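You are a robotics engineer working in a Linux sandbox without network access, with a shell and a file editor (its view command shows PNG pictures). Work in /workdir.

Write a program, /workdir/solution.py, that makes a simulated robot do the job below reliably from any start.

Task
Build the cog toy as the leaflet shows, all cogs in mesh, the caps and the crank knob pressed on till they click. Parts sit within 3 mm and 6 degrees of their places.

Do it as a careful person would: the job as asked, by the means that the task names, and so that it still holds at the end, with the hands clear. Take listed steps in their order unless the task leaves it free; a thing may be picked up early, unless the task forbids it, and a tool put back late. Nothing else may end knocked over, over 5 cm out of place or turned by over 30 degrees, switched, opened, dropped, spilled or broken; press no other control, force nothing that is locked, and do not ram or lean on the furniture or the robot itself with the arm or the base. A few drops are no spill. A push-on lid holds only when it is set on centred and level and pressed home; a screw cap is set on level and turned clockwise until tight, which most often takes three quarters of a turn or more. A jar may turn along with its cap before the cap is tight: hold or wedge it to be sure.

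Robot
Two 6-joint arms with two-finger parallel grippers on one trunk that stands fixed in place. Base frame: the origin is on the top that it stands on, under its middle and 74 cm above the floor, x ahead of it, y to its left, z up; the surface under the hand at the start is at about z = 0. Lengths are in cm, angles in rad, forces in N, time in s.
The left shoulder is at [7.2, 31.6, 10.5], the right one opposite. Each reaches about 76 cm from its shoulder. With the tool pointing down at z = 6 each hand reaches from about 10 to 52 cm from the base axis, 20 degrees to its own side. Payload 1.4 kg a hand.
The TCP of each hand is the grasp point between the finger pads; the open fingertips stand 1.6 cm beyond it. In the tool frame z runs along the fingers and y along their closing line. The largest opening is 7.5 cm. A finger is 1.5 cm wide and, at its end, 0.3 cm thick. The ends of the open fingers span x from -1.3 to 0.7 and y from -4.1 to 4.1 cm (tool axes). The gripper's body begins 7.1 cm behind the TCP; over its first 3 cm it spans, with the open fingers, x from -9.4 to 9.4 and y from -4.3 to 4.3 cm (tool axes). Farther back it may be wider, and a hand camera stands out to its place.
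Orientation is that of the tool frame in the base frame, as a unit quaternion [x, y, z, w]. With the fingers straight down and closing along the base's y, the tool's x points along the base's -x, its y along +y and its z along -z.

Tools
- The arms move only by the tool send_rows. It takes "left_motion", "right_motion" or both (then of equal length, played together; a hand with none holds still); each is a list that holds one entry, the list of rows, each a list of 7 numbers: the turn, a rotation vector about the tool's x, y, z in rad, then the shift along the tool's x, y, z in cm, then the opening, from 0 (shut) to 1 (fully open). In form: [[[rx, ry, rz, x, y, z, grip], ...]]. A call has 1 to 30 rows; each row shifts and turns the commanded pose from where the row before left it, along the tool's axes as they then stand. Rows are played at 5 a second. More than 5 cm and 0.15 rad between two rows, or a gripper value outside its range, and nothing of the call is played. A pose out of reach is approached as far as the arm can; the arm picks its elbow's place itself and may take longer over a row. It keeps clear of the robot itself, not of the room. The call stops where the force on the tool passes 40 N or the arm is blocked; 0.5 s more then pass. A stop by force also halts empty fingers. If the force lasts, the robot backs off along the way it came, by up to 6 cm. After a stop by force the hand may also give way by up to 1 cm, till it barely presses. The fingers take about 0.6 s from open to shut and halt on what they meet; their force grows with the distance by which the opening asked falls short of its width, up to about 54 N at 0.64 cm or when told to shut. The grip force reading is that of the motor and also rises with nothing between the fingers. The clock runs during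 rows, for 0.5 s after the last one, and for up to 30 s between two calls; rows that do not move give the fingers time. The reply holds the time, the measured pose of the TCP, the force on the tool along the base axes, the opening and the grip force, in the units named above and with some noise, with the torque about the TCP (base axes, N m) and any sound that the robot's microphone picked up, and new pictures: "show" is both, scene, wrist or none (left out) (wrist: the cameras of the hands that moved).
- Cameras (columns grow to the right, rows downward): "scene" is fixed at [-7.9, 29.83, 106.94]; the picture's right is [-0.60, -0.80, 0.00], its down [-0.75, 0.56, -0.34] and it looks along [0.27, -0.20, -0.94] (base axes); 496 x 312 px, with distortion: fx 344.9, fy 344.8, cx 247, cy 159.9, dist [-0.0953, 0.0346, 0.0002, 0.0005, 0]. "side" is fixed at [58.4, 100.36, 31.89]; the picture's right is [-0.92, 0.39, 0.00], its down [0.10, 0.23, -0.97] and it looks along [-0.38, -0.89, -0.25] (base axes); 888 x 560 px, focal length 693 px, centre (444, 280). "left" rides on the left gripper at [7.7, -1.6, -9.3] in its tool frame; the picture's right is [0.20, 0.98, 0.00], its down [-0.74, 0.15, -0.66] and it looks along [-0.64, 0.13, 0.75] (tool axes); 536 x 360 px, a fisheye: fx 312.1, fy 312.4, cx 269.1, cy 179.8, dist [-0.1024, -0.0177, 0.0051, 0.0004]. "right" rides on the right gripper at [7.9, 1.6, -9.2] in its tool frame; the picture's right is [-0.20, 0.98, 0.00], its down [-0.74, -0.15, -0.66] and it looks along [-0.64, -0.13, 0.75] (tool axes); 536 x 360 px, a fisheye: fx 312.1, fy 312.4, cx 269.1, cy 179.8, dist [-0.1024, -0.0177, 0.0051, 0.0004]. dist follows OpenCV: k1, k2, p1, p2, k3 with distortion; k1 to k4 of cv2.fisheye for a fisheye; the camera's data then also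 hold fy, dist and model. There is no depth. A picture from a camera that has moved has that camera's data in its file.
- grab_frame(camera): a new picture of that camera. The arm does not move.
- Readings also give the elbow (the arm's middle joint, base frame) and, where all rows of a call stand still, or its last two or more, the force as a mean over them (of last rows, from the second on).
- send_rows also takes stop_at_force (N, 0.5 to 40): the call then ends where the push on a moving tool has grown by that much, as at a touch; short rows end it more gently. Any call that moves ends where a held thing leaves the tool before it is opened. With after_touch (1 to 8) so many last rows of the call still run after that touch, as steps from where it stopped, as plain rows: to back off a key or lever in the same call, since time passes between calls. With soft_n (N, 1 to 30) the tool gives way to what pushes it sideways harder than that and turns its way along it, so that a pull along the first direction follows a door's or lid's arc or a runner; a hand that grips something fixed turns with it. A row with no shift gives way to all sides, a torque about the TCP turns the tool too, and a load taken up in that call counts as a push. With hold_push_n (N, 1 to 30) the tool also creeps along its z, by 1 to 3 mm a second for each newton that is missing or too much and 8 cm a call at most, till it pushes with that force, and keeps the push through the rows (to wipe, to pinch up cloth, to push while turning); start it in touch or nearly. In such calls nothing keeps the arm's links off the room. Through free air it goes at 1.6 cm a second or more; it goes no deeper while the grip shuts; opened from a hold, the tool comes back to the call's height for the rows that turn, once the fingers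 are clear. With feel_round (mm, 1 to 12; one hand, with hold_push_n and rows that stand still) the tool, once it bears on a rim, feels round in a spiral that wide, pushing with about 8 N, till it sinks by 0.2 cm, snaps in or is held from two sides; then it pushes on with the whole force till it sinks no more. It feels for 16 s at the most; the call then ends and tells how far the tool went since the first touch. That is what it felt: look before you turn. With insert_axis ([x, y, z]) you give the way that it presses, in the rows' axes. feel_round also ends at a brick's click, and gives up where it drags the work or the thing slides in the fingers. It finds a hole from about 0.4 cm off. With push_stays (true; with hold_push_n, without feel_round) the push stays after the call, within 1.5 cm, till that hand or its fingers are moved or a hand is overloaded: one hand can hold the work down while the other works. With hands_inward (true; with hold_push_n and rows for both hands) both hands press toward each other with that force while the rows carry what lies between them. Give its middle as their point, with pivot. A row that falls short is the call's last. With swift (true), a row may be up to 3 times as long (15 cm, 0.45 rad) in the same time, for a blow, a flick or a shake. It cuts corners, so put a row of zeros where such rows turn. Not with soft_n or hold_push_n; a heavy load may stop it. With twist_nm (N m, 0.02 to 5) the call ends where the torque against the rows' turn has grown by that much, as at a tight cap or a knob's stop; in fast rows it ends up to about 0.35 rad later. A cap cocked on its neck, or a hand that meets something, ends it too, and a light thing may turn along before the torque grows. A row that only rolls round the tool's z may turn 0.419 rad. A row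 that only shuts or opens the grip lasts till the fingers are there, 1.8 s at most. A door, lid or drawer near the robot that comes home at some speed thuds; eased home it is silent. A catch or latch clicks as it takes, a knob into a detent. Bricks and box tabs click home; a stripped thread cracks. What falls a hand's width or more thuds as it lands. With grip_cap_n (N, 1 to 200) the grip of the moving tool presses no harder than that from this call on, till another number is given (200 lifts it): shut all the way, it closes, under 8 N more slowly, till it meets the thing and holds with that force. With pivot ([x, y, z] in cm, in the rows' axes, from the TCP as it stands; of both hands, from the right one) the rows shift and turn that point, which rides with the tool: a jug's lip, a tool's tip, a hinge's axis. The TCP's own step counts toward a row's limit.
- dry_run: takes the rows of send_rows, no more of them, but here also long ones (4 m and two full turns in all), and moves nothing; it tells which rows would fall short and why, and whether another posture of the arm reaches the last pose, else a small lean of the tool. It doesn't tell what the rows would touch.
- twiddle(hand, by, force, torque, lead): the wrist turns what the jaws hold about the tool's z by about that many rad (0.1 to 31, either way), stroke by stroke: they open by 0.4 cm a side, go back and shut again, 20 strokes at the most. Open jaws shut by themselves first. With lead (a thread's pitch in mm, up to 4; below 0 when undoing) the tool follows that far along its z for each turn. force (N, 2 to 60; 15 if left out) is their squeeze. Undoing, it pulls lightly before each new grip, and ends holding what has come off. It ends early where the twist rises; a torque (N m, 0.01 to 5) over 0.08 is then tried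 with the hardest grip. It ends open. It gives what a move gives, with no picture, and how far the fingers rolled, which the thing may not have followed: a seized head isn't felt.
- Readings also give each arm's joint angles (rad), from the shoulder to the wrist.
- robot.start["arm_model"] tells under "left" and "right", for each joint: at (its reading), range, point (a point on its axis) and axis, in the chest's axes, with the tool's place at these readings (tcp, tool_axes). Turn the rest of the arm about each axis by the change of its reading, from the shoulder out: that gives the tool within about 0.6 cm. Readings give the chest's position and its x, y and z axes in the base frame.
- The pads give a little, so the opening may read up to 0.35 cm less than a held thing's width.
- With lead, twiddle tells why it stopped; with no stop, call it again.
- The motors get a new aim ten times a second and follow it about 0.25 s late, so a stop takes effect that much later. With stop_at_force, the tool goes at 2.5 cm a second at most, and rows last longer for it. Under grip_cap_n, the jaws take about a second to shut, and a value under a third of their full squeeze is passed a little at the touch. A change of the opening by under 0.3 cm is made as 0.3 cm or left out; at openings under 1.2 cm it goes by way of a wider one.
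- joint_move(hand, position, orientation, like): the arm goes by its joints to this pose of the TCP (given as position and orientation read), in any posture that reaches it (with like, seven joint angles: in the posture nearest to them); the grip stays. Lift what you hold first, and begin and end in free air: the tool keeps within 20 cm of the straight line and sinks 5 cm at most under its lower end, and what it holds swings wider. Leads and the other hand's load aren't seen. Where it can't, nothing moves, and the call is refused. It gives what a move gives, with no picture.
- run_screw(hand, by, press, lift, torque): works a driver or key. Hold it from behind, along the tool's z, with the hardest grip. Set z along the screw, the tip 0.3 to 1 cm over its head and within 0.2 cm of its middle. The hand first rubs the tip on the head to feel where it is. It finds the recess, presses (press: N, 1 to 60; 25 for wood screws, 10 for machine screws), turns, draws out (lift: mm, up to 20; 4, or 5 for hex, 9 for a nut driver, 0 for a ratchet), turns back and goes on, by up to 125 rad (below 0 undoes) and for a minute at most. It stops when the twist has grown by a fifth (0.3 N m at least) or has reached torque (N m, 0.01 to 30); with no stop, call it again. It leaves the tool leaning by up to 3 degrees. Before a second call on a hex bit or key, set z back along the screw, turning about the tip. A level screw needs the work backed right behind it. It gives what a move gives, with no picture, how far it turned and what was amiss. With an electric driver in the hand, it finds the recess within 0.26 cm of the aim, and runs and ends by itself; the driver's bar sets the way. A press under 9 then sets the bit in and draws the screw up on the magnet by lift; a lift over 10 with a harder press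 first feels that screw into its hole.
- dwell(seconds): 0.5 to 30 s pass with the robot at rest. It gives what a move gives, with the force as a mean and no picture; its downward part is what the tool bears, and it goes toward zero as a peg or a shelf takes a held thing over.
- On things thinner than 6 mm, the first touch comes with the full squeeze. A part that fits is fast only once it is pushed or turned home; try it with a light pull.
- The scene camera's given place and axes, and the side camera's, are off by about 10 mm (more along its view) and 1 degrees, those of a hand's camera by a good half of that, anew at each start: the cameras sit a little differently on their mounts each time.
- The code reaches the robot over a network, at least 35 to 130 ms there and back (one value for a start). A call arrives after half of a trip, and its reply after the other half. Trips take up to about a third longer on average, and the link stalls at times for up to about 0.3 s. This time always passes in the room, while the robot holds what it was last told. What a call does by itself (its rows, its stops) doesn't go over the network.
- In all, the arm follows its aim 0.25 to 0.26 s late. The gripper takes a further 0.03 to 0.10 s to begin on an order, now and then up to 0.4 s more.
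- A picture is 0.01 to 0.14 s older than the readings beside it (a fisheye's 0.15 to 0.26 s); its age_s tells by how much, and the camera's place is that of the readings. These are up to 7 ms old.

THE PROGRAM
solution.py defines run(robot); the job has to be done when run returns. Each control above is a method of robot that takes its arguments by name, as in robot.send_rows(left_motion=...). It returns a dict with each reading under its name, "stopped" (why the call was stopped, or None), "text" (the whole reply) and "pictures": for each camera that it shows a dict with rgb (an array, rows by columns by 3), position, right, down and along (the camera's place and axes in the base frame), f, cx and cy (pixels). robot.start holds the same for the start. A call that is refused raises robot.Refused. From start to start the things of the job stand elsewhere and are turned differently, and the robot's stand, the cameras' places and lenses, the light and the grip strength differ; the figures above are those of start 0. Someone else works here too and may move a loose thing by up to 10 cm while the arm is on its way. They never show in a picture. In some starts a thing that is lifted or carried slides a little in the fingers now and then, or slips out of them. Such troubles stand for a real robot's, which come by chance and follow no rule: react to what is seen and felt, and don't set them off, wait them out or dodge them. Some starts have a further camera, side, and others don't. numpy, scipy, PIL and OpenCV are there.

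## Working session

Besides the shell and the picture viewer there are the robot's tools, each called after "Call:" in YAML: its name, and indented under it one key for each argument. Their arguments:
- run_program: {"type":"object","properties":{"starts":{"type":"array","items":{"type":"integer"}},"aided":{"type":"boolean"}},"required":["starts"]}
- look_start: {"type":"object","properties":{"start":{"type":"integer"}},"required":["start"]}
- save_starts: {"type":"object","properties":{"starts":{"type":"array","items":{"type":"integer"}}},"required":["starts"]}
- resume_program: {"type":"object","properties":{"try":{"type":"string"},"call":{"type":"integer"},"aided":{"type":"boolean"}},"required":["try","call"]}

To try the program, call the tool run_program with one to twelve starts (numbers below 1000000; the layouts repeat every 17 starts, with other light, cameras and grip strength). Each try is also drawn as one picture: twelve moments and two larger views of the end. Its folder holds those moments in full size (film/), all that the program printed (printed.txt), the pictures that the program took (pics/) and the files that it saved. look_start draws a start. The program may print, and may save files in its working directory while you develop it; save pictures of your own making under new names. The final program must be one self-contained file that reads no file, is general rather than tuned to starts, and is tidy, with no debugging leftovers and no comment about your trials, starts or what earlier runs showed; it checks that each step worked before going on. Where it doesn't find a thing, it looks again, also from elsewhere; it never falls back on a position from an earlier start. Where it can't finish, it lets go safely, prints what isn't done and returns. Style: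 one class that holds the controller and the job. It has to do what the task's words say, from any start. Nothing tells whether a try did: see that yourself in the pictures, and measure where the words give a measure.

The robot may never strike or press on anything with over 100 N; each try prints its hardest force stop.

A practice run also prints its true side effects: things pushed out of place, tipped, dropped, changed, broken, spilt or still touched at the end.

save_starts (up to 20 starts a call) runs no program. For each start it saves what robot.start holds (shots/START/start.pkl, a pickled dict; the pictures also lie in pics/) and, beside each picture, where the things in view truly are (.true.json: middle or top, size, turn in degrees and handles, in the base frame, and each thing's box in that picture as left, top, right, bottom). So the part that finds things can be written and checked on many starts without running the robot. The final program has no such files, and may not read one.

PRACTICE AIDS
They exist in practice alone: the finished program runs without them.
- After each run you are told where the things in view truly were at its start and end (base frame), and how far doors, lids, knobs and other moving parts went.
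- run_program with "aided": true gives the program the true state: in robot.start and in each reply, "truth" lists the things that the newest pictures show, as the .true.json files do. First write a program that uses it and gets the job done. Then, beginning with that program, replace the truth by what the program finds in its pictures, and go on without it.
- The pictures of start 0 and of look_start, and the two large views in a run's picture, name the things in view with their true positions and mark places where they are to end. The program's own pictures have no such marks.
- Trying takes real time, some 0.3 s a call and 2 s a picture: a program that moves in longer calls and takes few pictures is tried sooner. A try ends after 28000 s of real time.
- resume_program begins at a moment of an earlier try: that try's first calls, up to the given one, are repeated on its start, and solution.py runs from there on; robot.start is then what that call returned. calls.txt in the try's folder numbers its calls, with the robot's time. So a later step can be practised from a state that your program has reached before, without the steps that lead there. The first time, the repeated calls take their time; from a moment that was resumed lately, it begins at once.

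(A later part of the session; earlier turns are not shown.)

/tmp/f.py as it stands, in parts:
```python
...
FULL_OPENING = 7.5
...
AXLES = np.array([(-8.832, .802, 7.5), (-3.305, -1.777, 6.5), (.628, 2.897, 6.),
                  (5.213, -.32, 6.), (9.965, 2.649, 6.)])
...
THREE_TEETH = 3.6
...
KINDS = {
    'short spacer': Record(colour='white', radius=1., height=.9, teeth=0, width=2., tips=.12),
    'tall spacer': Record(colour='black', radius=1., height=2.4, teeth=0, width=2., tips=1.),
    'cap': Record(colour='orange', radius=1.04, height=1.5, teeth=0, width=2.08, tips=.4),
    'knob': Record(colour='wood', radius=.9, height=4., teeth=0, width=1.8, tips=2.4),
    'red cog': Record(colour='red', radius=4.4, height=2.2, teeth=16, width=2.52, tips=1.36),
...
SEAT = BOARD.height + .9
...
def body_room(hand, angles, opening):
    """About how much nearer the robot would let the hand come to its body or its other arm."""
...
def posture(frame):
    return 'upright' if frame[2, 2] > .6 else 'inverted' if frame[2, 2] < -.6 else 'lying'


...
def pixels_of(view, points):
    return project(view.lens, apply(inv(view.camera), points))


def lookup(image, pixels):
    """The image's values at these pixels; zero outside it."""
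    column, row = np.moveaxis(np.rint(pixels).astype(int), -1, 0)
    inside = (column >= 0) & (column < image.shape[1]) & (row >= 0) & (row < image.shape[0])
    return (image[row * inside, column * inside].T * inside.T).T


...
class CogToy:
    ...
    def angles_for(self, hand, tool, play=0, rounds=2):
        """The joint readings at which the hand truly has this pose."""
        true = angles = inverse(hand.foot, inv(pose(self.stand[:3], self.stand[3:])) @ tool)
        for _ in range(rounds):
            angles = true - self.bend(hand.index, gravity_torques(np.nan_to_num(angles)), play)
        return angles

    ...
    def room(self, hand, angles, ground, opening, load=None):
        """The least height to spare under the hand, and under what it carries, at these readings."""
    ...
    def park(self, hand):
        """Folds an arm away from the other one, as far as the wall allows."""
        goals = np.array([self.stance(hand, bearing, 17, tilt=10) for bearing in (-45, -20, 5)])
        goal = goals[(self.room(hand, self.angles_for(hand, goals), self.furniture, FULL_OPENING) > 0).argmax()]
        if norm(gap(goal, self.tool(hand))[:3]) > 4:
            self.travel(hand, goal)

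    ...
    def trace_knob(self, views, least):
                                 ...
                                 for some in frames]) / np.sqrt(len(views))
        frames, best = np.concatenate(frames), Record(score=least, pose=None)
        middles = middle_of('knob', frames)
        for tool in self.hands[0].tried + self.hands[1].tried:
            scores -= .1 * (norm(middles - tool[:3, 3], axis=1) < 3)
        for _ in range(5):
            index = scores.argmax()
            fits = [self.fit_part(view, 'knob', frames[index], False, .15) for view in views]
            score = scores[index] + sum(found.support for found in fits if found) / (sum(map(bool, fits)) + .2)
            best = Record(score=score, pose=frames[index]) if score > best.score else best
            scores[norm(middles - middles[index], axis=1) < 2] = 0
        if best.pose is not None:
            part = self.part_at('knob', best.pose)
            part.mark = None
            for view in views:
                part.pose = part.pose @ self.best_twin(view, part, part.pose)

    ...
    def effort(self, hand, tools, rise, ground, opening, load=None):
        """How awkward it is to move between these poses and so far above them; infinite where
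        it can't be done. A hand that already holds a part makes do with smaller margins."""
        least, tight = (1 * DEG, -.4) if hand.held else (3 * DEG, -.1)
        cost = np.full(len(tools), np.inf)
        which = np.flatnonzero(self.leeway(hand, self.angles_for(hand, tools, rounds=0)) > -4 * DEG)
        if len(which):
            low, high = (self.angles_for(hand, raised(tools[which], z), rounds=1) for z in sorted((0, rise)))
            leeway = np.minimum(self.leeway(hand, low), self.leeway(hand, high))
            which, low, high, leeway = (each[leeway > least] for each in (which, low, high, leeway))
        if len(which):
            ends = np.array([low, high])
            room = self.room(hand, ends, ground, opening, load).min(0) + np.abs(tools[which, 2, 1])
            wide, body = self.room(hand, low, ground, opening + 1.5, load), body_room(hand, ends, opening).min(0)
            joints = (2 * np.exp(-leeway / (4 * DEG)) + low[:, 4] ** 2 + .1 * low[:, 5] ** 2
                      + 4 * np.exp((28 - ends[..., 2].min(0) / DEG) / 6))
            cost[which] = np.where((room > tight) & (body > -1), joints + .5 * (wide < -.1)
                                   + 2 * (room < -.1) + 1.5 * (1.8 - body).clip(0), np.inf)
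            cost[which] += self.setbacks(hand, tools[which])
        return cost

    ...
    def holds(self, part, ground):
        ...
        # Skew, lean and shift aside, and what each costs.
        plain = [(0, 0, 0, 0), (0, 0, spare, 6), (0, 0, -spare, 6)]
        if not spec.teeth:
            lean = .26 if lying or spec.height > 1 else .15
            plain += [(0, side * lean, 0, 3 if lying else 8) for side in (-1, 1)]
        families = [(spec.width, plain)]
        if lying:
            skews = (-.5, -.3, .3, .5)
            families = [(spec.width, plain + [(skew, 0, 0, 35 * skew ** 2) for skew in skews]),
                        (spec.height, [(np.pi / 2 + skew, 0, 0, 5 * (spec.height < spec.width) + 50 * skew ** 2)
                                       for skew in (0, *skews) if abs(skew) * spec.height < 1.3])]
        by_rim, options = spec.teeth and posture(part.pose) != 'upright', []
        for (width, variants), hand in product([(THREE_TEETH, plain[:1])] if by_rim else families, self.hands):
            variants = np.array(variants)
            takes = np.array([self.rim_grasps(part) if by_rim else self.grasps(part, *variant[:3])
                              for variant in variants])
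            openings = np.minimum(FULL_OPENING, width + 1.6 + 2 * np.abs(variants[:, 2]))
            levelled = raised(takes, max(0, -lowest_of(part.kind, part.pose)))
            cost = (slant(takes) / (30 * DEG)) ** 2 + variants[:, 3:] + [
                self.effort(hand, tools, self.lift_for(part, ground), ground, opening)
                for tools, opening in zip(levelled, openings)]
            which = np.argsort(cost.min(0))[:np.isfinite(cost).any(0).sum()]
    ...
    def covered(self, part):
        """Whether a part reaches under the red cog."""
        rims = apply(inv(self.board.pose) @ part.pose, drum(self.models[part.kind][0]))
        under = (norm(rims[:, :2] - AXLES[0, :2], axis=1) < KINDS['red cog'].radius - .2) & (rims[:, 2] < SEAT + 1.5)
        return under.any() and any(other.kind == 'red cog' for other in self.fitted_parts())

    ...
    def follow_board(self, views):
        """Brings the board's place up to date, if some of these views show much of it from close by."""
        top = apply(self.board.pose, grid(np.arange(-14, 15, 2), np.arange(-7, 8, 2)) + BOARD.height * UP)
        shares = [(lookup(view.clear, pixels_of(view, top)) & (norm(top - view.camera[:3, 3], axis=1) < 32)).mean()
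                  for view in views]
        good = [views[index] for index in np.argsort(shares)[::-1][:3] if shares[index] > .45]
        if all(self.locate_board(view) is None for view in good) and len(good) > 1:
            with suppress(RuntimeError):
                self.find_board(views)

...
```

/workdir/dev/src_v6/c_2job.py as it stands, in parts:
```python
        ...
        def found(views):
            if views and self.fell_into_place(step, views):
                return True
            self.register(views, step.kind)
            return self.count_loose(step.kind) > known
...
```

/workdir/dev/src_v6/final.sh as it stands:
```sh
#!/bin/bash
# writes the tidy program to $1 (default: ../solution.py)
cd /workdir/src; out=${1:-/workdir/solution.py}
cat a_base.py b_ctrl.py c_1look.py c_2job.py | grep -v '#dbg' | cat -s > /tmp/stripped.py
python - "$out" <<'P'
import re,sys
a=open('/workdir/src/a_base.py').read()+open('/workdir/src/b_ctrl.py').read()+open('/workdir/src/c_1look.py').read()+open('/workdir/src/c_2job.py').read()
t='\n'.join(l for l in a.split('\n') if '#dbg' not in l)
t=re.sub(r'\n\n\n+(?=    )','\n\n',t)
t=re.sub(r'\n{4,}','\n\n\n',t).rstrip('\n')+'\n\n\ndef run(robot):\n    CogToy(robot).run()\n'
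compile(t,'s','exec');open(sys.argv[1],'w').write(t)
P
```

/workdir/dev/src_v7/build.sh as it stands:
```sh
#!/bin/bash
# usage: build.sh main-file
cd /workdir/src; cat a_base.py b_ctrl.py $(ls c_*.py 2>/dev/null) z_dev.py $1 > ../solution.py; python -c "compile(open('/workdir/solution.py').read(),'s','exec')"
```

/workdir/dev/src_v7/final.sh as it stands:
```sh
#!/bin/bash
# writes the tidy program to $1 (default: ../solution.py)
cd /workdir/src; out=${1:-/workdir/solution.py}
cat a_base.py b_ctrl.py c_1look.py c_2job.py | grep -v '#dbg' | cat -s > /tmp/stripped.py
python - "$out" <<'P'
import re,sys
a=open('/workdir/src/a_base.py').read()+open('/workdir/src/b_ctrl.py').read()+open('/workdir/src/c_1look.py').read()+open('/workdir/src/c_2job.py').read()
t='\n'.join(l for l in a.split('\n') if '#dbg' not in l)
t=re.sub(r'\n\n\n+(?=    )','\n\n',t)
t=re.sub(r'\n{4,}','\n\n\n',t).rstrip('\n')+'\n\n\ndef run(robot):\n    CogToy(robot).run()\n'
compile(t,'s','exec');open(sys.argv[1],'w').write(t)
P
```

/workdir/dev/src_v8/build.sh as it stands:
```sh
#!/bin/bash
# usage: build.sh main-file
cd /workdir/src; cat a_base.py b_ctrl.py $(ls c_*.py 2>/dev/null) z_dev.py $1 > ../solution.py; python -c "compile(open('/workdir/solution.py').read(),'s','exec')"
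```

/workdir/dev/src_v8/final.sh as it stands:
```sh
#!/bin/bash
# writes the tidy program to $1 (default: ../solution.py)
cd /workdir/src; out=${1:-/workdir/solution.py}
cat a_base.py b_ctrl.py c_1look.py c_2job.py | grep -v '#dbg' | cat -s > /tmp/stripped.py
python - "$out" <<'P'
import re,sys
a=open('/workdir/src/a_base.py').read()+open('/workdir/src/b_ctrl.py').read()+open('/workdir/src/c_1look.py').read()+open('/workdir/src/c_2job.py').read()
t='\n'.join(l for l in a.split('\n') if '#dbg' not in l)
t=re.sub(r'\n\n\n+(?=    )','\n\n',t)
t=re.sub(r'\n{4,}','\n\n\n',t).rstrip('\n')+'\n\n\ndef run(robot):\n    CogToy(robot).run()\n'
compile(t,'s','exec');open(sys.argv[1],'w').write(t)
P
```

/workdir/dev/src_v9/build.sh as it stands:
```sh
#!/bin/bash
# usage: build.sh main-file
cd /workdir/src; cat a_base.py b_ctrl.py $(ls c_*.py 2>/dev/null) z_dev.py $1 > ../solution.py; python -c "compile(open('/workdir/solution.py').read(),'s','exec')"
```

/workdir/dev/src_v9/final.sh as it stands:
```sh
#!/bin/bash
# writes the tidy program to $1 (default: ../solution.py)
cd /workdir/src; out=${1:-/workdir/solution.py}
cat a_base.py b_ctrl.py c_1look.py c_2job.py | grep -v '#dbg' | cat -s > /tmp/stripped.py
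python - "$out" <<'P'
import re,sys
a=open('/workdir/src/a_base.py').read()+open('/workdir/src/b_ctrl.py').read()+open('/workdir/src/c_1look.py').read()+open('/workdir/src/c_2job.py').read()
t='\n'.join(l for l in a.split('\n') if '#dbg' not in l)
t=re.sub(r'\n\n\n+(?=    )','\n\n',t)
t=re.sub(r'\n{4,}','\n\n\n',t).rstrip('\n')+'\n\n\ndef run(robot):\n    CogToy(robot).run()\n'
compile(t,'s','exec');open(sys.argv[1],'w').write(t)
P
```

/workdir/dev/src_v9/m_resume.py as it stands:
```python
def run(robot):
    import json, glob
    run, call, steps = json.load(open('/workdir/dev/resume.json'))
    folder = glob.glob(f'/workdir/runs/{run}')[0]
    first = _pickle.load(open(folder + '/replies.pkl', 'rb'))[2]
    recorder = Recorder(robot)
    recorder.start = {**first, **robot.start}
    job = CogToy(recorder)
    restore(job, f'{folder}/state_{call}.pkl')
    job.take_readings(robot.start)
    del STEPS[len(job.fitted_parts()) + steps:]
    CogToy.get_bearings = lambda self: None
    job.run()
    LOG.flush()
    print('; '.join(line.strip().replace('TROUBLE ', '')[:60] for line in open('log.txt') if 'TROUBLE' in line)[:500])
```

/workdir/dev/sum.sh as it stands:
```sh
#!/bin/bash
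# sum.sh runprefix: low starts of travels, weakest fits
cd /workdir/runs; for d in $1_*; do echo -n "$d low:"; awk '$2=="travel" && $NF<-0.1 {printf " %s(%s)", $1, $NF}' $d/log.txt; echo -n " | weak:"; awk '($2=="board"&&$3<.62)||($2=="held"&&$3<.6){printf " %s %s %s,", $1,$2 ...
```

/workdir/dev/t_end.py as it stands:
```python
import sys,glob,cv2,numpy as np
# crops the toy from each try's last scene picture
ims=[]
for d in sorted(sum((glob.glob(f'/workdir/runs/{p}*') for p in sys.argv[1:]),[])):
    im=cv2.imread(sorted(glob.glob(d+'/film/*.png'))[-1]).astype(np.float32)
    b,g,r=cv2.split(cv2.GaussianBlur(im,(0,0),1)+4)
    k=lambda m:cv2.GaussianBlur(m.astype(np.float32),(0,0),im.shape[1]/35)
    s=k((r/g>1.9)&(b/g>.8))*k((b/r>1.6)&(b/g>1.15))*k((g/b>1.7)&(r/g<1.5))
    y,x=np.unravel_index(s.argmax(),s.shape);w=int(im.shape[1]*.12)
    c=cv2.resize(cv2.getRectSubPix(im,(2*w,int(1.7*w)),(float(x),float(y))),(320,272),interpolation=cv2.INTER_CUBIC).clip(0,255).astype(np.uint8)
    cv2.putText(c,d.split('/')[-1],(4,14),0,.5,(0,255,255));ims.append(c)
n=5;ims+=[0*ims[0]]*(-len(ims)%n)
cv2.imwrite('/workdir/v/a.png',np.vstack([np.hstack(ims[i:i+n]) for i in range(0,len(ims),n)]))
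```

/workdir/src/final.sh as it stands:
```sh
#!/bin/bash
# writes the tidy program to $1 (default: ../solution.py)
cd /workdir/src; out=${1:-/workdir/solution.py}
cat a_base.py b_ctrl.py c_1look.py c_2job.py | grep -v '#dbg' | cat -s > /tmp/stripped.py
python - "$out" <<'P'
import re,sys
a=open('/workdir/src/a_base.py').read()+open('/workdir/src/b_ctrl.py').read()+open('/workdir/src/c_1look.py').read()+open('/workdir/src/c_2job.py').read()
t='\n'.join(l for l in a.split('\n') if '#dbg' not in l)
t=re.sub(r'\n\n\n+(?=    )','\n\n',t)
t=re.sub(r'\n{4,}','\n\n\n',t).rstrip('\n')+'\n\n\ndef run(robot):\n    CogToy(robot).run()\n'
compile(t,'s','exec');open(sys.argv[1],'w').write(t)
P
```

```bash
cd /workdir; python - <<'P'
import sys;sys.path.insert(0,'/workdir/dev');from ed import *
sub(B,"""        goal = goals[(self.room(hand, self.angles_for(hand, goals), self.furniture, FULL_OPENING) > 0).argmax()]
""","""        free = self.room(hand, self.angles_for(hand, goals), self.furniture, FULL_OPENING) > 0
        goal = goals[free.argmax()]
""")
sub(L,"""            score = scores[index] + sum(found.support for found in fits if found) / (sum(map(bool, fits)) + .2)
""","""            supports = [found.support for found in fits if found]
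            score = scores[index] + sum(supports) / (len(supports) + .2)
""")
sub(J,"""            wide, body = self.room(hand, low, ground, opening + 1.5, load), body_room(hand, ends, opening).min(0)
""","""            wide = self.room(hand, low, ground, opening + 1.5, load)
            body = body_room(hand, ends, opening).min(0)
""")
sub(J,"""            families = [(spec.width, plain + [(skew, 0, 0, 35 * skew ** 2) for skew in skews]),
                        (spec.height, [(np.pi / 2 + skew, 0, 0, 5 * (spec.height < spec.width) + 50 * skew ** 2)
                                       for skew in (0, *skews) if abs(skew) * spec.height < 1.3])]
        by_rim, options = spec.teeth and posture(part.pose) != 'upright', []
        for (width, variants), hand in product([(THREE_TEETH, plain[:1])] if by_rim else families, self.hands):
""","""            by_ends = [(np.pi / 2 + skew, 0, 0, 5 * (spec.height < spec.width) + 50 * skew ** 2)
                       for skew in (0, *skews) if abs(skew) * spec.height < 1.3]
            families = [(spec.width, plain + [(skew, 0, 0, 35 * skew ** 2) for skew in skews]),
                        (spec.height, by_ends)]
        by_rim, options = spec.teeth and posture(part.pose) != 'upright', []
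        if by_rim:
            families = [(THREE_TEETH, plain[:1])]
        for (width, variants), hand in product(families, self.hands):
""")
sub(J,"""        under = (norm(rims[:, :2] - AXLES[0, :2], axis=1) < KINDS['red cog'].radius - .2) & (rims[:, 2] < SEAT + 1.5)
""","""        within = norm(rims[:, :2] - AXLES[0, :2], axis=1) < KINDS['red cog'].radius - .2
        under = within & (rims[:, 2] < SEAT + 1.5)
""")
sub(J,"""        shares = [(lookup(view.clear, pixels_of(view, top)) & (norm(top - view.camera[:3, 3], axis=1) < 32)).mean()
                  for view in views]
""","""        shares = [np.mean(lookup(view.clear, pixels_of(view, top))
                          & (norm(top - view.camera[:3, 3], axis=1) < 32)) for view in views]
""")
P
src/final.sh /tmp/f.py; awk 'length>110 {print FNR": "length}' /tmp/f.py; python - <<'P'
import ast,re
s=open('/tmp/f.py').read();t=ast.parse(s)
names=[n.name for n in ast.walk(t) if isinstance(n,ast.FunctionDef)]
tops=[x.id for n in t.body if isinstance(n,ast.Assign) for tt in n.targets for x in ast.walk(tt) if isinstance(x,ast.Name)]
print('once:',[n for n in names+tops if len(re.findall(r'\b'+n+r'\b',s))<2])
print('classes',[n.name for n in ast.walk(t) if isinstance(n,ast.ClassDef)])
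# unused locals / args
for f in ast.walk(t):
    if isinstance(f,ast.FunctionDef):
        st={x.id for x in ast.walk(f) if isinstance(x,ast.Name) and isinstance(x.ctx,ast.Store)}|{a.arg for a in f.args.args}
        ld={x.id for x in ast.walk(f) if isinstance(x,ast.Name) and isinstance(x.ctx,ast.Load)}
        u=st-ld-{'_','self'}
        if u: print(f.name,u)
print(re.findall(r'.*(?:truth|open\(|pickle|print\().*',s))
P
cp -r src dev/src_v10
```

```text
once: ['__init__']
classes ['CogToy']
["            print(f'Looking again, because {trouble}.')", "                print(f'The {hand.name} hand stays where it is, because {trouble}.')", '            print(f\'Stopped because {trouble}. Not put on: {", ".join(missing)}.\')', "            print('The cog toy is built.')"]
```

```bash
cd /workdir; src/build.sh m_main.py; tail -8 solution.py; df -h /workdir | tail -1; du -sh runs
```

```text
    for part in job.parts + job.lost:
        vars(part).setdefault('stiff', False)


def run(robot):
    CogToy(Recorder(robot)).run()
    LOG.flush()
    print('; '.join(line.strip().replace('TROUBLE ', '')[:60] for line in open('log.txt') if 'TROUBLE' in line)[:500])
/dev/vda        252G   11G   71G  14% /
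8.7G	runs
```

Call:
run_program:
  starts: [4001,4002,4003,4004,4005,4006,4007,4008,4009,4010,4011,4012]

```text
start 4001: the program ran to its end; ended at 711 s after 462 calls; force stops 0; side effects: none; picture: runs/040_start4001/film.png
truly, at the start (base frame, cm): cog board middle [37.0, -15.9, 3.7], turned -45.0 degrees; red cog middle [66.0, -43.9, 1.1], turned 162.0 degrees; tall spacer middle [44.6, -1.2, 1.2], turned -92.0 degrees; yellow cog middle [12.4, -6.3, 1.4], turned 157.0 degrees; short spacer middle [7.6, 7.2, 0.5], turned 19.0 degrees; green cog middle [55.4, -50.9, 1.1], turned 169.0 degrees; short spacer middle [21.8, 6.6, 0.5], turned -47.0 degrees; blue cog middle [15.2, 23.6, 1.1], turned -148.0 degrees; short spacer middle [42.7, -49.0, 0.5], turned 161.0 degrees; purple cog middle [40.9, -38.9, 1.1], turned 60.0 degrees; short spacer middle [58.6, -31.1, 0.5], turned -82.0 degrees; axle cap middle [37.6, 5.1, 0.8], turned -7.0 degrees; axle cap middle [37.0, 15.2, 0.8], turned -63.0 degrees; axle cap middle [28.5, 12.0, 0.8], turned -48.0 degrees; axle cap middle [67.5, -24.6, 0.8], turned -83.0 degrees; axle cap middle [52.4, -26.0, 0.8], turned 124.0 degrees
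truly, at the end (base frame, cm): cog board middle [37.0, -15.9, 3.7], turned -45.0 degrees; red cog middle [31.3, -9.1, 5.5], turned -124.0 degrees; tall spacer middle [31.3, -9.1, 3.2], turned 165.0 degrees; yellow cog middle [33.4, -14.9, 4.3], turned 104.0 degrees; short spacer middle [40.4, -19.7, 2.5], turned 33.0 degrees; green cog middle [39.4, -14.2, 4.0], turned -7.0 degrees; short spacer middle [33.4, -14.8, 2.5], turned -90.0 degrees; blue cog middle [40.5, -19.8, 4.0], turned -95.0 degrees; short spacer middle [39.5, -14.2, 2.5], turned -154.0 degrees; purple cog middle [45.9, -21.0, 4.0], turned -147.0 degrees; short spacer middle [45.9, -21.0, 2.5], turned -97.0 degrees; axle cap middle [31.3, -9.1, 7.4], turned -111.0 degrees; axle cap middle [40.5, -19.8, 5.9], turned -77.0 degrees; axle cap middle [39.5, -14.3, 5.9], turned -153.0 degrees; axle cap middle [45.9, -21.0, 5.9], turned 6.0 degrees; axle cap middle [33.4, -14.8, 6.4], turned -117.0 degrees
The cog toy is built.
216 the purple cog was not where it had been; 427 the knob was not where it had been; 435 the fingers missed the knob

start 4002: the program ran to its end; ended at 618 s after 391 calls; force stops 0; side effects: none; picture: runs/040_start4002/film.png
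truly, at the start (base frame, cm): cog board middle [26.2, -1.2, 3.7], turned -179.0 degrees; red cog middle [18.9, -23.7, 1.1], turned 62.0 degrees; tall spacer middle [15.1, 17.1, 1.2], turned -99.0 degrees; yellow cog middle [3.4, 14.7, 1.4], turned -151.0 degrees; short spacer middle [51.0, 22.3, 0.5], turned 55.0 degrees; green cog middle [59.9, -29.3, 1.1], turned 157.0 degrees; short spacer middle [36.4, 27.9, 0.5], turned -33.0 degrees; blue cog middle [31.7, 14.3, 1.1], turned 144.0 degrees; short spacer middle [44.0, -17.6, 0.5], turned 61.0 degrees; purple cog middle [24.5, -45.2, 1.1], turned 0.0 degrees; short spacer middle [29.3, -14.7, 0.5], turned -170.0 degrees; axle cap middle [44.7, -4.7, 0.8], turned 147.0 degrees; axle cap middle [41.8, 14.5, 0.8], turned 7.0 degrees; axle cap middle [46.0, 9.3, 0.8], turned -100.0 degrees; axle cap middle [49.0, -0.6, 0.8], turned -15.0 degrees; axle cap middle [34.1, -40.5, 0.8], turned -115.0 degrees
truly, at the end (base frame, cm): cog board middle [26.2, -1.2, 3.7], turned -179.0 degrees; red cog middle [35.0, -1.9, 5.5], turned 20.0 degrees; tall spacer middle [35.1, -1.9, 3.2], turned -3.0 degrees; yellow cog middle [29.5, 0.6, 4.3], turned -135.0 degrees; short spacer middle [16.3, -4.0, 2.5], turned -77.0 degrees; green cog middle [25.6, -4.1, 4.0], turned 41.0 degrees; short spacer middle [29.5, 0.6, 2.5], turned -60.0 degrees; blue cog middle [21.0, -0.9, 4.0], turned 98.0 degrees; short spacer middle [21.0, -0.9, 2.5], turned 109.0 degrees; purple cog middle [16.3, -3.9, 4.0], turned 116.0 degrees; short spacer middle [25.6, -4.0, 2.5], turned -154.0 degrees; axle cap middle [21.0, -0.9, 5.9], turned -92.0 degrees; axle cap middle [35.0, -1.9, 7.4], turned 85.0 degrees; axle cap middle [25.6, -4.1,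 5.9], turned -23.0 degrees; axle cap middle [16.3, -3.9, 5.9], turned -15.0 degrees; axle cap middle [29.5, 0.6, 6.4], turned -112.0 degrees
The cog toy is built.

start 4003: the program ran to its end; ended at 586 s after 394 calls; force stops 0; side effects: none; picture: runs/040_start4003/film.png
truly, at the start (base frame, cm): cog board middle [29.3, -8.5, 3.7], turned -91.0 degrees; red cog middle [30.7, -31.0, 1.1], turned -89.0 degrees; tall spacer middle [37.7, 12.4, 1.2], turned -70.0 degrees; yellow cog middle [22.2, 14.6, 1.4], turned -79.0 degrees; short spacer middle [46.0, 9.2, 0.5], turned 131.0 degrees; green cog middle [40.4, -45.2, 1.1], turned 23.0 degrees; short spacer middle [39.2, 20.8, 0.5], turned -136.0 degrees; blue cog middle [26.7, 29.8, 1.1], turned 63.0 degrees; short spacer middle [39.7, -28.3, 0.5], turned -37.0 degrees; purple cog middle [47.6, -28.1, 1.1], turned 119.0 degrees; short spacer middle [20.0, -29.8, 0.5], turned -110.0 degrees; axle cap middle [8.2, 0.5, 0.8], turned -146.0 degrees; axle cap middle [47.6, 19.0, 0.8], turned -53.0 degrees; axle cap middle [17.5, 7.1, 0.8], turned -85.0 degrees; axle cap middle [42.1, -38.1, 0.8], turned -83.0 degrees; axle cap middle [43.2, -18.9, 0.8], turned 153.0 degrees
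truly, at the end (base frame, cm): cog board middle [29.3, -8.5, 3.7], turned -91.0 degrees; red cog middle [30.3, 0.3, 5.5], turned 10.0 degrees; tall spacer middle [30.3, 0.2, 3.2], turned -12.0 degrees; yellow cog middle [27.6, -5.2, 4.3], turned 8.0 degrees; short spacer middle [31.8, -18.4, 2.5], turned 26.0 degrees; green cog middle [32.2, -9.2, 4.0], turned 89.0 degrees; short spacer middle [28.8, -13.7, 2.5], turned 12.0 degrees; blue cog middle [28.8, -13.7, 4.0], turned 100.0 degrees; short spacer middle [27.6, -5.1, 2.5], turned 24.0 degrees; purple cog middle [31.7, -18.5, 4.0], turned 56.0 degrees; axle cap middle [31.7, -18.5, 5.9], turned -22.0 degrees; axle cap middle [28.9, -13.7, 5.9], turned 53.0 degrees; axle cap middle [30.3, 0.3, 7.4], turned 4.0 degrees; axle cap middle [27.6, -5.1, 6.4], turned -25.0 degrees; axle cap middle [32.2, -9.2, 5.9], turned -178.0 degrees; crank knob middle [33.0, 0.8, 7.6], turned -73.0 degrees
The cog toy is built.

start 4004: the program ran to its end; ended at 691 s after 433 calls; force stops 0; side effects: none; picture: runs/040_start4004/film.png
truly, at the start (base frame, cm): cog board middle [27.5, -3.9, 3.7], turned -87.0 degrees; red cog middle [32.7, -39.2, 1.1], turned 104.0 degrees; tall spacer middle [16.7, 33.6, 1.2], turned -10.0 degrees; yellow cog middle [37.9, 39.1, 1.4], turned 72.0 degrees; short spacer middle [4.5, 13.2, 0.5], turned -36.0 degrees; green cog middle [9.9, -13.4, 1.1], turned -93.0 degrees; short spacer middle [16.6, 23.3, 0.5], turned 51.0 degrees; blue cog middle [52.0, 31.0, 1.1], turned 118.0 degrees; short spacer middle [41.8, 4.5, 0.5], turned 29.0 degrees; purple cog middle [36.4, -24.4, 1.1], turned -158.0 degrees; short spacer middle [21.3, -42.8, 0.5], turned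 -12.0 degrees; axle cap middle [27.3, 16.6, 0.8], turned 179.0 degrees; axle cap middle [34.9, 14.6, 0.8], turned -74.0 degrees; axle cap middle [42.9, -6.9, 0.8], turned -154.0 degrees; axle cap middle [41.0, -15.9, 0.8], turned 56.0 degrees; axle cap middle [11.7, -21.1, 0.8], turned 131.0 degrees
truly, at the end (base frame, cm): cog board middle [27.5, -3.9, 3.7], turned -87.0 degrees; red cog middle [27.9, 4.9, 5.5], turned -177.0 degrees; tall spacer middle [27.8, 5.0, 3.2], turned -7.0 degrees; yellow cog middle [25.6, -0.7, 4.3], turned -8.0 degrees; short spacer middle [27.4, -9.1, 2.5], turned -52.0 degrees; green cog middle [30.4, -4.4, 4.0], turned -61.0 degrees; short spacer middle [30.5, -13.7, 2.5], turned 114.0 degrees; blue cog middle [27.4, -9.0, 4.0], turned 50.0 degrees; short spacer middle [30.4, -4.4, 2.5], turned -1.0 degrees; purple cog middle [30.6, -13.7, 4.0], turned -128.0 degrees; short spacer middle [25.6, -0.7, 2.5], turned 93.0 degrees; axle cap middle [27.9, 5.0, 7.4], turned -135.0 degrees; axle cap middle [27.4, -9.1, 5.9], turned -118.0 degrees; axle cap middle [30.4, -4.4, 5.9], turned 147.0 degrees; axle cap middle [25.6, -0.7, 6.4], turned 102.0 degrees; axle cap middle [30.6, -13.7, 5.9], turned 146.0 degrees
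The cog toy is built.
142 the tall spacer slipped out of the fingers; 168 the tall spacer was not where it had been; 409 the knob was not where it had been

start 4005: the program ran to its end; ended at 522 s after 364 calls; force stops 0; side effects: none; picture: runs/040_start4005/film.png
truly, at the start (base frame, cm): cog board middle [33.0, -13.5, 3.7], turned -179.0 degrees; red cog middle [41.8, -41.8, 1.1], turned 75.0 degrees; tall spacer middle [24.3, -0.9, 1.2], turned 82.0 degrees; yellow cog middle [31.2, 1.9, 1.4], turned 93.0 degrees; short spacer middle [38.1, 20.2, 0.5], turned 86.0 degrees; green cog middle [29.9, -60.3, 1.1], turned 111.0 degrees; short spacer middle [51.1, -25.2, 0.5], turned 76.0 degrees; blue cog middle [8.9, 10.4, 1.1], turned -42.0 degrees; short spacer middle [52.9, -54.5, 0.5], turned -118.0 degrees; purple cog middle [8.3, -61.6, 1.1], turned -168.0 degrees; short spacer middle [16.0, -29.6, 0.5], turned -35.0 degrees; axle cap middle [15.7, 23.6, 0.8], turned -115.0 degrees; axle cap middle [9.4, -11.3, 0.8], turned -17.0 degrees; axle cap middle [27.6, 13.6, 0.8], turned 134.0 degrees; axle cap middle [25.4, -34.8, 0.8], turned 162.0 degrees; axle cap middle [42.6, -53.1, 0.8], turned 10.0 degrees
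truly, at the end (base frame, cm): cog board middle [33.0, -13.5, 3.7], turned -179.0 degrees; red cog middle [41.9, -14.1, 5.5], turned 151.0 degrees; tall spacer middle [41.8, -14.0, 3.2], turned 38.0 degrees; yellow cog middle [36.3, -11.6, 4.3], turned 47.0 degrees; short spacer middle [27.8, -13.3, 2.5], turned -18.0 degrees; green cog middle [32.4, -16.4, 4.0], turned -176.0 degrees; short spacer middle [36.3, -11.6, 2.5], turned 153.0 degrees; blue cog middle [27.8, -13.3, 4.0], turned -21.0 degrees; short spacer middle [32.5, -16.4, 2.5], turned -14.0 degrees; purple cog middle [23.1, -16.3, 4.0], turned -27.0 degrees; short spacer middle [23.1, -16.4, 2.5], turned 29.0 degrees; axle cap middle [23.1, -16.3, 5.9], turned -70.0 degrees; axle cap middle [32.4, -16.4, 5.9], turned -64.0 degrees; axle cap middle [27.8, -13.3, 5.9], turned 148.0 degrees; axle cap middle [36.2, -11.6, 6.4], turned 167.0 degrees; axle cap middle [41.8, -14.1, 7.4], turned 72.0 degrees
The cog toy is built.

start 4006: the program ran to its end; ended at 568 s after 412 calls; force stops 0; side effects: none; picture: runs/040_start4006/film.png
truly, at the start (base frame, cm): cog board middle [27.3, -11.8, 3.7], turned -93.0 degrees; red cog middle [38.1, -36.4, 1.1], turned 75.0 degrees; tall spacer middle [45.1, -17.7, 1.2], turned -79.0 degrees; yellow cog middle [31.1, 14.2, 1.4], turned 177.0 degrees; short spacer middle [50.8, 4.2, 0.5], turned 148.0 degrees; green cog middle [17.6, -44.8, 1.1], turned -165.0 degrees; short spacer middle [24.7, 31.4, 0.5], turned 125.0 degrees; blue cog middle [15.2, 21.1, 1.1], turned -103.0 degrees; short spacer middle [39.7, -51.1, 0.5], turned -178.0 degrees; purple cog middle [54.2, -38.5, 1.1], turned -47.0 degrees; short spacer middle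 [47.1, -50.6, 0.5], turned 37.0 degrees; axle cap middle [45.9, -6.0, 0.8], turned -36.0 degrees; axle cap middle [40.0, -12.2, 0.8], turned -12.0 degrees; axle cap middle [48.8, 14.0, 0.8], turned 37.0 degrees; axle cap middle [14.8, -29.7, 0.8], turned 72.0 degrees; axle cap middle [24.9, -44.2, 0.8], turned -57.0 degrees
truly, at the end (base frame, cm): cog board middle [27.3, -11.8, 3.7], turned -93.0 degrees; red cog middle [28.6, -3.0, 5.5], turned -135.0 degrees; tall spacer middle [28.5, -3.0, 3.2], turned -20.0 degrees; yellow cog middle [25.7, -8.4, 4.3], turned 163.0 degrees; short spacer middle [29.3, -21.8, 2.5], turned 74.0 degrees; green cog middle [30.1, -12.5, 4.0], turned -61.0 degrees; short spacer middle [26.7, -16.9, 2.5], turned -57.0 degrees; blue cog middle [26.7, -16.9, 4.0], turned 70.0 degrees; short spacer middle [25.7, -8.4, 2.5], turned -93.0 degrees; purple cog middle [29.4, -21.8, 4.0], turned 52.0 degrees; short spacer middle [30.1, -12.5, 2.5], turned 19.0 degrees; axle cap middle [30.1, -12.5, 5.9], turned -115.0 degrees; axle cap middle [28.5, -3.0, 7.4], turned 14.0 degrees; axle cap middle [26.7, -16.9, 5.9], turned -13.0 degrees; axle cap middle [29.4, -21.8, 5.9], turned 54.0 degrees; axle cap middle [25.7, -8.4, 6.4], turned 44.0 degrees
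The cog toy is built.
357 right hand out of reach, approached as far as the arm ca

start 4007: the program ran to its end; ended at 552 s after 372 calls; force stops 0; side effects: none; picture: runs/040_start4007/film.png
truly, at the start (base frame, cm): cog board middle [28.7, 16.2, 3.7], turned -90.0 degrees; red cog middle [11.9, 1.2, 1.1], turned -108.0 degrees; tall spacer middle [45.9, 16.0, 1.2], turned 140.0 degrees; yellow cog middle [18.7, 42.7, 1.4], turned 133.0 degrees; short spacer middle [37.1, 50.4, 0.5], turned 38.0 degrees; green cog middle [16.9, -23.2, 1.1], turned -107.0 degrees; short spacer middle [15.9, 10.3, 0.5], turned 64.0 degrees; blue cog middle [39.6, 41.6, 1.1], turned 11.0 degrees; short spacer middle [45.0, 30.8, 0.5], turned 61.0 degrees; purple cog middle [41.5, -22.0, 1.1], turned -97.0 degrees; short spacer middle [41.4, 10.5, 0.5], turned -70.0 degrees; axle cap middle [31.4, 45.5, 0.8], turned -75.0 degrees; axle cap middle [27.0, 61.8, 0.8], turned 2.0 degrees; axle cap middle [47.0, 8.6, 0.8], turned 74.0 degrees; axle cap middle [29.5, -24.2, 0.8], turned 158.0 degrees; axle cap middle [18.1, -11.3, 0.8], turned 87.0 degrees
truly, at the end (base frame, cm): cog board middle [28.7, 16.2, 3.7], turned -90.0 degrees; red cog middle [29.5, 25.1, 5.5], turned -38.0 degrees; tall spacer middle [29.5, 25.0, 3.2], turned 94.0 degrees; yellow cog middle [27.0, 19.5, 4.3], turned 22.0 degrees; short spacer middle [28.5, 11.0, 2.5], turned -38.0 degrees; green cog middle [31.7, 15.6, 4.0], turned -180.0 degrees; short spacer middle [31.4, 6.4, 2.5], turned 27.0 degrees; blue cog middle [28.5, 11.0, 4.0], turned -64.0 degrees; short spacer middle [27.0, 19.5, 2.5], turned 30.0 degrees; purple cog middle [31.4, 6.3, 4.0], turned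 75.0 degrees; short spacer middle [31.6, 15.6, 2.5], turned -86.0 degrees; axle cap middle [29.5, 25.0, 7.4], turned -117.0 degrees; axle cap middle [31.6, 15.6, 5.9], turned -88.0 degrees; axle cap middle [28.5, 11.0, 5.9], turned -31.0 degrees; axle cap middle [31.4, 6.3, 5.9], turned -52.0 degrees; axle cap middle [27.0, 19.5, 6.4], turned 67.0 degrees
The cog toy is built.
81 the short spacer was not where it had been

start 4008: the program ran to its end; ended at 555 s after 361 calls; force stops 0; side effects: none; picture: runs/040_start4008/film.png
truly, at the start (base frame, cm): cog board middle [29.2, -0.2, 3.7], turned -7.0 degrees; red cog middle [26.0, -28.9, 1.1], turned -120.0 degrees; tall spacer middle [42.6, 22.7, 1.2], turned 13.0 degrees; yellow cog middle [21.9, 18.2, 1.4], turned -81.0 degrees; short spacer middle [44.7, 16.4, 0.5], turned -61.0 degrees; green cog middle [50.5, -37.6, 1.1], turned -39.0 degrees; short spacer middle [25.7, 32.7, 0.5], turned 21.0 degrees; blue cog middle [35.2, 33.3, 1.1], turned 115.0 degrees; short spacer middle [37.4, -27.4, 0.5], turned -146.0 degrees; purple cog middle [16.4, -15.0, 1.1], turned 90.0 degrees; short spacer middle [50.5, -28.2, 0.5], turned 20.0 degrees; axle cap middle [33.4, 18.9, 0.8], turned 91.0 degrees; axle cap middle [45.4, 43.6, 0.8], turned -4.0 degrees; axle cap middle [25.4, 37.1, 0.8], turned -85.0 degrees; axle cap middle [36.2, -35.1, 0.8], turned 26.0 degrees; axle cap middle [32.4, -13.1, 0.8], turned 118.0 degrees
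truly, at the end (base frame, cm): cog board middle [29.2, -0.2, 3.7], turned -7.0 degrees; red cog middle [20.5, 1.7, 5.5], turned -15.0 degrees; tall spacer middle [20.5, 1.6, 3.2], turned -90.0 degrees; yellow cog middle [25.8, -1.6, 4.3], turned -132.0 degrees; short spacer middle [25.7, -1.6, 2.5], turned -127.0 degrees; green cog middle [30.1, 2.6, 4.0], turned 19.0 degrees; short spacer middle [30.1, 2.6, 2.5], turned 1.0 degrees; blue cog middle [34.3, -1.0, 4.0], turned -17.0 degrees; short spacer middle [34.3, -1.0, 2.5], turned -30.0 degrees; purple cog middle [39.4, 1.3, 4.0], turned 59.0 degrees; short spacer middle [39.4, 1.3, 2.5], turned 61.0 degrees; axle cap middle [20.5, 1.6, 7.4], turned 57.0 degrees; axle cap middle [30.1, 2.6, 5.9], turned -67.0 degrees; axle cap middle [25.7, -1.5, 6.4], turned -166.0 degrees; axle cap middle [39.3, 1.3, 5.9], turned 66.0 degrees; axle cap middle [34.3, -1.1, 5.9], turned -140.0 degrees
The cog toy is built.
120 the tall spacer was not where it had been

start 4009: the program ran to its end; ended at 662 s after 560 calls; force stops 0; side effects: none; picture: runs/040_start4009/film.png
truly, at the start (base frame, cm): cog board middle [24.6, -16.0, 3.7], turned -86.0 degrees; red cog middle [15.1, -43.9, 1.1], turned 141.0 degrees; tall spacer middle [54.5, -1.8, 1.2], turned -69.0 degrees; yellow cog middle [0.6, -14.5, 1.4], turned 176.0 degrees; short spacer middle [24.5, 5.3, 0.5], turned 177.0 degrees; green cog middle [3.3, -56.8, 1.1], turned 105.0 degrees; short spacer middle [27.6, 13.1, 0.5], turned 27.0 degrees; blue cog middle [19.8, 15.1, 1.1], turned 35.0 degrees; short spacer middle [38.0, -25.9, 0.5], turned 71.0 degrees; purple cog middle [39.2, -60.1, 1.1], turned -139.0 degrees; short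 spacer middle [28.5, -50.6, 0.5], turned -151.0 degrees; axle cap middle [6.4, 14.9, 0.8], turned -158.0 degrees; axle cap middle [13.1, 23.9, 0.8], turned 41.0 degrees; axle cap middle [37.4, -18.7, 0.8], turned -120.0 degrees; axle cap middle [44.3, -30.9, 0.8], turned -165.0 degrees; axle cap middle [29.4, -55.0, 0.8], turned -125.0 degrees
truly, at the end (base frame, cm): cog board middle [24.7, -16.0, 3.7], turned -86.0 degrees; red cog middle [24.9, -7.1, 5.5], turned -73.0 degrees; tall spacer middle [25.0, -7.2, 3.2], turned -128.0 degrees; yellow cog middle [22.7, -12.8, 4.3], turned 16.0 degrees; short spacer middle [27.6, -16.5, 2.5], turned 152.0 degrees; green cog middle [27.6, -16.4, 4.0], turned -128.0 degrees; short spacer middle [27.9, -25.8, 2.5], turned -121.0 degrees; blue cog middle [24.7, -21.1, 4.0], turned 79.0 degrees; short spacer middle [22.7, -12.8, 2.5], turned 106.0 degrees; purple cog middle [27.9, -25.8, 4.0], turned -162.0 degrees; short spacer middle [24.6, -21.2, 2.5], turned -74.0 degrees; axle cap middle [24.7, -21.2, 5.9], turned 158.0 degrees; axle cap middle [27.9, -25.7, 5.9], turned -17.0 degrees; axle cap middle [24.9, -7.2, 7.4], turned -88.0 degrees; axle cap middle [27.6, -16.4, 5.9], turned -42.0 degrees; axle cap middle [22.7, -12.8, 6.4], turned -33.0 degrees
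The cog toy is built.
168 right hand out of reach, approached as far as the arm ca; 333 there is no clear way; 365 there is no clear way; 447 there is no clear way; 492 there is no clear way

start 4010: the program ran to its end; ended at 591 s after 404 calls; force stops 0; side effects: none; picture: runs/040_start4010/film.png
truly, at the start (base frame, cm): cog board middle [29.9, -13.1, 3.7], turned -90.0 degrees; red cog middle [24.6, -53.1, 1.1], turned 3.0 degrees; tall spacer middle [42.6, -3.1, 1.2], turned 119.0 degrees; yellow cog middle [36.2, 12.6, 1.4], turned 12.0 degrees; short spacer middle [37.2, 4.9, 0.5], turned 76.0 degrees; green cog middle [18.9, -36.5, 1.1], turned -176.0 degrees; short spacer middle [12.0, 17.6, 0.5], turned -137.0 degrees; blue cog middle [35.5, 34.5, 1.1], turned -99.0 degrees; short spacer middle [15.7, -12.2, 0.5], turned -33.0 degrees; purple cog middle [37.5, -40.7, 1.1], turned 178.0 degrees; short spacer middle [24.2, -30.5, 0.5], turned -10.0 degrees; axle cap middle [49.8, 20.0, 0.8], turned -54.0 degrees; axle cap middle [19.6, 22.3, 0.8], turned 169.0 degrees; axle cap middle [24.0, 10.8, 0.8], turned -152.0 degrees; axle cap middle [48.4, -30.2, 0.8], turned -175.0 degrees; axle cap middle [47.2, -26.0, 0.8], turned 98.0 degrees
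truly, at the end (base frame, cm): cog board middle [29.9, -13.0, 3.7], turned -90.0 degrees; red cog middle [30.7, -4.2, 5.5], turned -10.0 degrees; tall spacer middle [30.7, -4.2, 3.2], turned 137.0 degrees; yellow cog middle [28.2, -9.8, 4.3], turned -170.0 degrees; green cog middle [32.8, -13.7, 4.0], turned -90.0 degrees; short spacer middle [32.6, -23.0, 2.5], turned -46.0 degrees; blue cog middle [29.6, -18.2, 4.0], turned 132.0 degrees; purple cog middle [32.6, -23.0, 4.0], turned -160.0 degrees; short spacer middle [32.8, -13.6, 2.5], turned 83.0 degrees; axle cap middle [32.6, -23.0, 5.9], turned -176.0 degrees; axle cap middle [29.6, -18.2, 5.9], turned 67.0 degrees; axle cap middle [32.8, -13.7, 5.9], turned -93.0 degrees; axle cap middle [28.1, -9.8, 6.4], turned -53.0 degrees; axle cap middle [30.7, -4.2, 7.4], turned 146.0 degrees; crank knob middle [33.4, -4.7, 7.6], turned -132.0 degrees; orange two-by-three brick middle [32.9, 82.2, 1.2], turned -89.0 degrees
The cog toy is built.
155 the yellow cog was not where it had been

start 4011: the program ran to its end; ended at 648 s after 425 calls; force stops 0; side effects: none; picture: runs/040_start4011/film.png
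truly, at the start (base frame, cm): cog board middle [20.0, 4.6, 3.7], turned -88.0 degrees; red cog middle [14.0, -18.8, 1.1], turned 16.0 degrees; tall spacer middle [33.5, 9.4, 1.2], turned -174.0 degrees; yellow cog middle [36.5, 20.1, 1.4], turned 98.0 degrees; short spacer middle [41.5, 7.4, 0.5], turned 55.0 degrees; green cog middle [26.0, -35.9, 1.1], turned -109.0 degrees; short spacer middle [45.0, 49.6, 0.5], turned -153.0 degrees; blue cog middle [29.2, 47.7, 1.1], turned 39.0 degrees; short spacer middle [27.3, -14.4, 0.5], turned 35.0 degrees; purple cog middle [46.0, -31.5, 1.1], turned -4.0 degrees; short spacer middle [35.3, -23.0, 0.5], turned 155.0 degrees; axle cap middle [22.5, 33.5, 0.8], turned -53.0 degrees; axle cap middle [36.1, 34.0, 0.8], turned -71.0 degrees; axle cap middle [42.2, 2.4, 0.8], turned -27.0 degrees; axle cap middle [48.2, 14.2, 0.8], turned 72.0 degrees; axle cap middle [31.6, -0.9, 0.8], turned 14.0 degrees
truly, at the end (base frame, cm): cog board middle [20.0, 4.6, 3.7], turned -88.0 degrees; red cog middle [20.4, 13.5, 5.5], turned -63.0 degrees; tall spacer middle [20.4, 13.4, 3.2], turned 171.0 degrees; yellow cog middle [18.0, 7.8, 4.3], turned 73.0 degrees; short spacer middle [19.8, -0.5, 2.5], turned 71.0 degrees; green cog middle [22.9, 4.1, 4.0], turned 77.0 degrees; short spacer middle [22.9, -5.2, 2.5], turned 117.0 degrees; blue cog middle [19.8, -0.6, 4.0], turned -95.0 degrees; purple cog middle [22.9, -5.3, 4.0], turned 45.0 degrees; short spacer middle [18.1, 7.9, 2.5], turned -69.0 degrees; axle cap middle [18.1, 7.8, 6.4], turned -143.0 degrees; axle cap middle [20.5, 13.4, 7.4], turned -116.0 degrees; axle cap middle [19.8, -0.6, 5.9], turned -119.0 degrees; axle cap middle [22.9, -5.2, 5.9], turned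 86.0 degrees; axle cap middle [22.9, 4.1, 5.9], turned 73.0 degrees; crank knob middle [21.7, 11.0, 7.6], turned -85.0 degrees
The cog toy is built.
156 the green cog was not where it had been

start 4012: the program ran to its end; ended at 522 s after 353 calls; force stops 0; side effects: none; picture: runs/040_start4012/film.png
truly, at the start (base frame, cm): cog board middle [30.8, 21.1, 3.7], turned -82.0 degrees; red cog middle [16.3, -11.4, 1.1], turned 36.0 degrees; tall spacer middle [19.4, 59.5, 1.2], turned 150.0 degrees; yellow cog middle [13.2, 9.7, 1.4], turned 172.0 degrees; short spacer middle [49.7, 50.8, 0.5], turned -96.0 degrees; green cog middle [41.3, -0.9, 1.1], turned 9.0 degrees; short spacer middle [16.8, 18.0, 0.5], turned 142.0 degrees; blue cog middle [28.6, 45.5, 1.1], turned -111.0 degrees; short spacer middle [4.2, 8.7, 0.5], turned 146.0 degrees; purple cog middle [20.7, -23.9, 1.1], turned 122.0 degrees; short spacer middle [31.1, -30.2, 0.5], turned 15.0 degrees; axle cap middle [35.7, 58.7, 0.8], turned 93.0 degrees; axle cap middle [47.1, 38.9, 0.8], turned -16.0 degrees; axle cap middle [39.9, 46.3, 0.8], turned 10.0 degrees; axle cap middle [53.4, -18.2, 0.8], turned 172.0 degrees; axle cap middle [28.0, -14.8, 0.8], turned 52.0 degrees
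truly, at the end (base frame, cm): cog board middle [30.8, 21.1, 3.7], turned -82.0 degrees; red cog middle [30.4, 29.9, 5.5], turned 44.0 degrees; yellow cog middle [28.6, 24.1, 4.3], turned -157.0 degrees; short spacer middle [31.2, 16.0, 2.5], turned -178.0 degrees; green cog middle [33.7, 20.9, 4.0], turned 160.0 degrees; short spacer middle [28.7, 24.2, 2.5], turned 149.0 degrees; blue cog middle [31.2, 15.9, 4.0], turned 176.0 degrees; purple cog middle [34.8, 11.7, 4.0], turned -18.0 degrees; short spacer middle [34.8, 11.7, 2.5], turned 68.0 degrees; axle cap middle [33.8, 20.9, 5.9], turned -34.0 degrees; axle cap middle [28.7, 24.2, 6.4], turned -112.0 degrees; axle cap middle [30.5, 30.0, 7.4], turned -12.0 degrees; axle cap middle [34.8, 11.6, 5.9], turned -153.0 degrees; axle cap middle [31.2, 16.0, 5.9], turned -73.0 degrees; crank knob middle [32.4, 31.9, 7.6], turned -8.0 degrees; locking peg middle [37.0, -62.5, 3.2], turned -90.0 degrees
The cog toy is built.
```

```bash
cd /workdir; python dev/t_end.py 040; dev/sum.sh 040
```

```text
040_start4001 low: | weak: 399 held 0.5, | felt 0 search 0 surveys 1
040_start4002 low: | weak: | felt 1 search 0 surveys 1
040_start4003 low: | weak: | felt 0 search 0 surveys 1
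040_start4004 low: | weak: 398 held 0.56, | felt 3 search 1 surveys 1
040_start4005 low: | weak: | felt 0 search 0 surveys 1
040_start4006 low: | weak: | felt 0 search 0 surveys 1
040_start4007 low: | weak: | felt 0 search 1 surveys 1
040_start4008 low: | weak: 335 held 0.52, | felt 0 search 0 surveys 1
040_start4009 low: | weak: | felt 0 search 0 surveys 1
040_start4010 low: | weak: | felt 0 search 0 surveys 1
040_start4011 low: | weak: | felt 1 search 0 surveys 1
040_start4012 low: | weak: | felt 0 search 0 surveys 1
```

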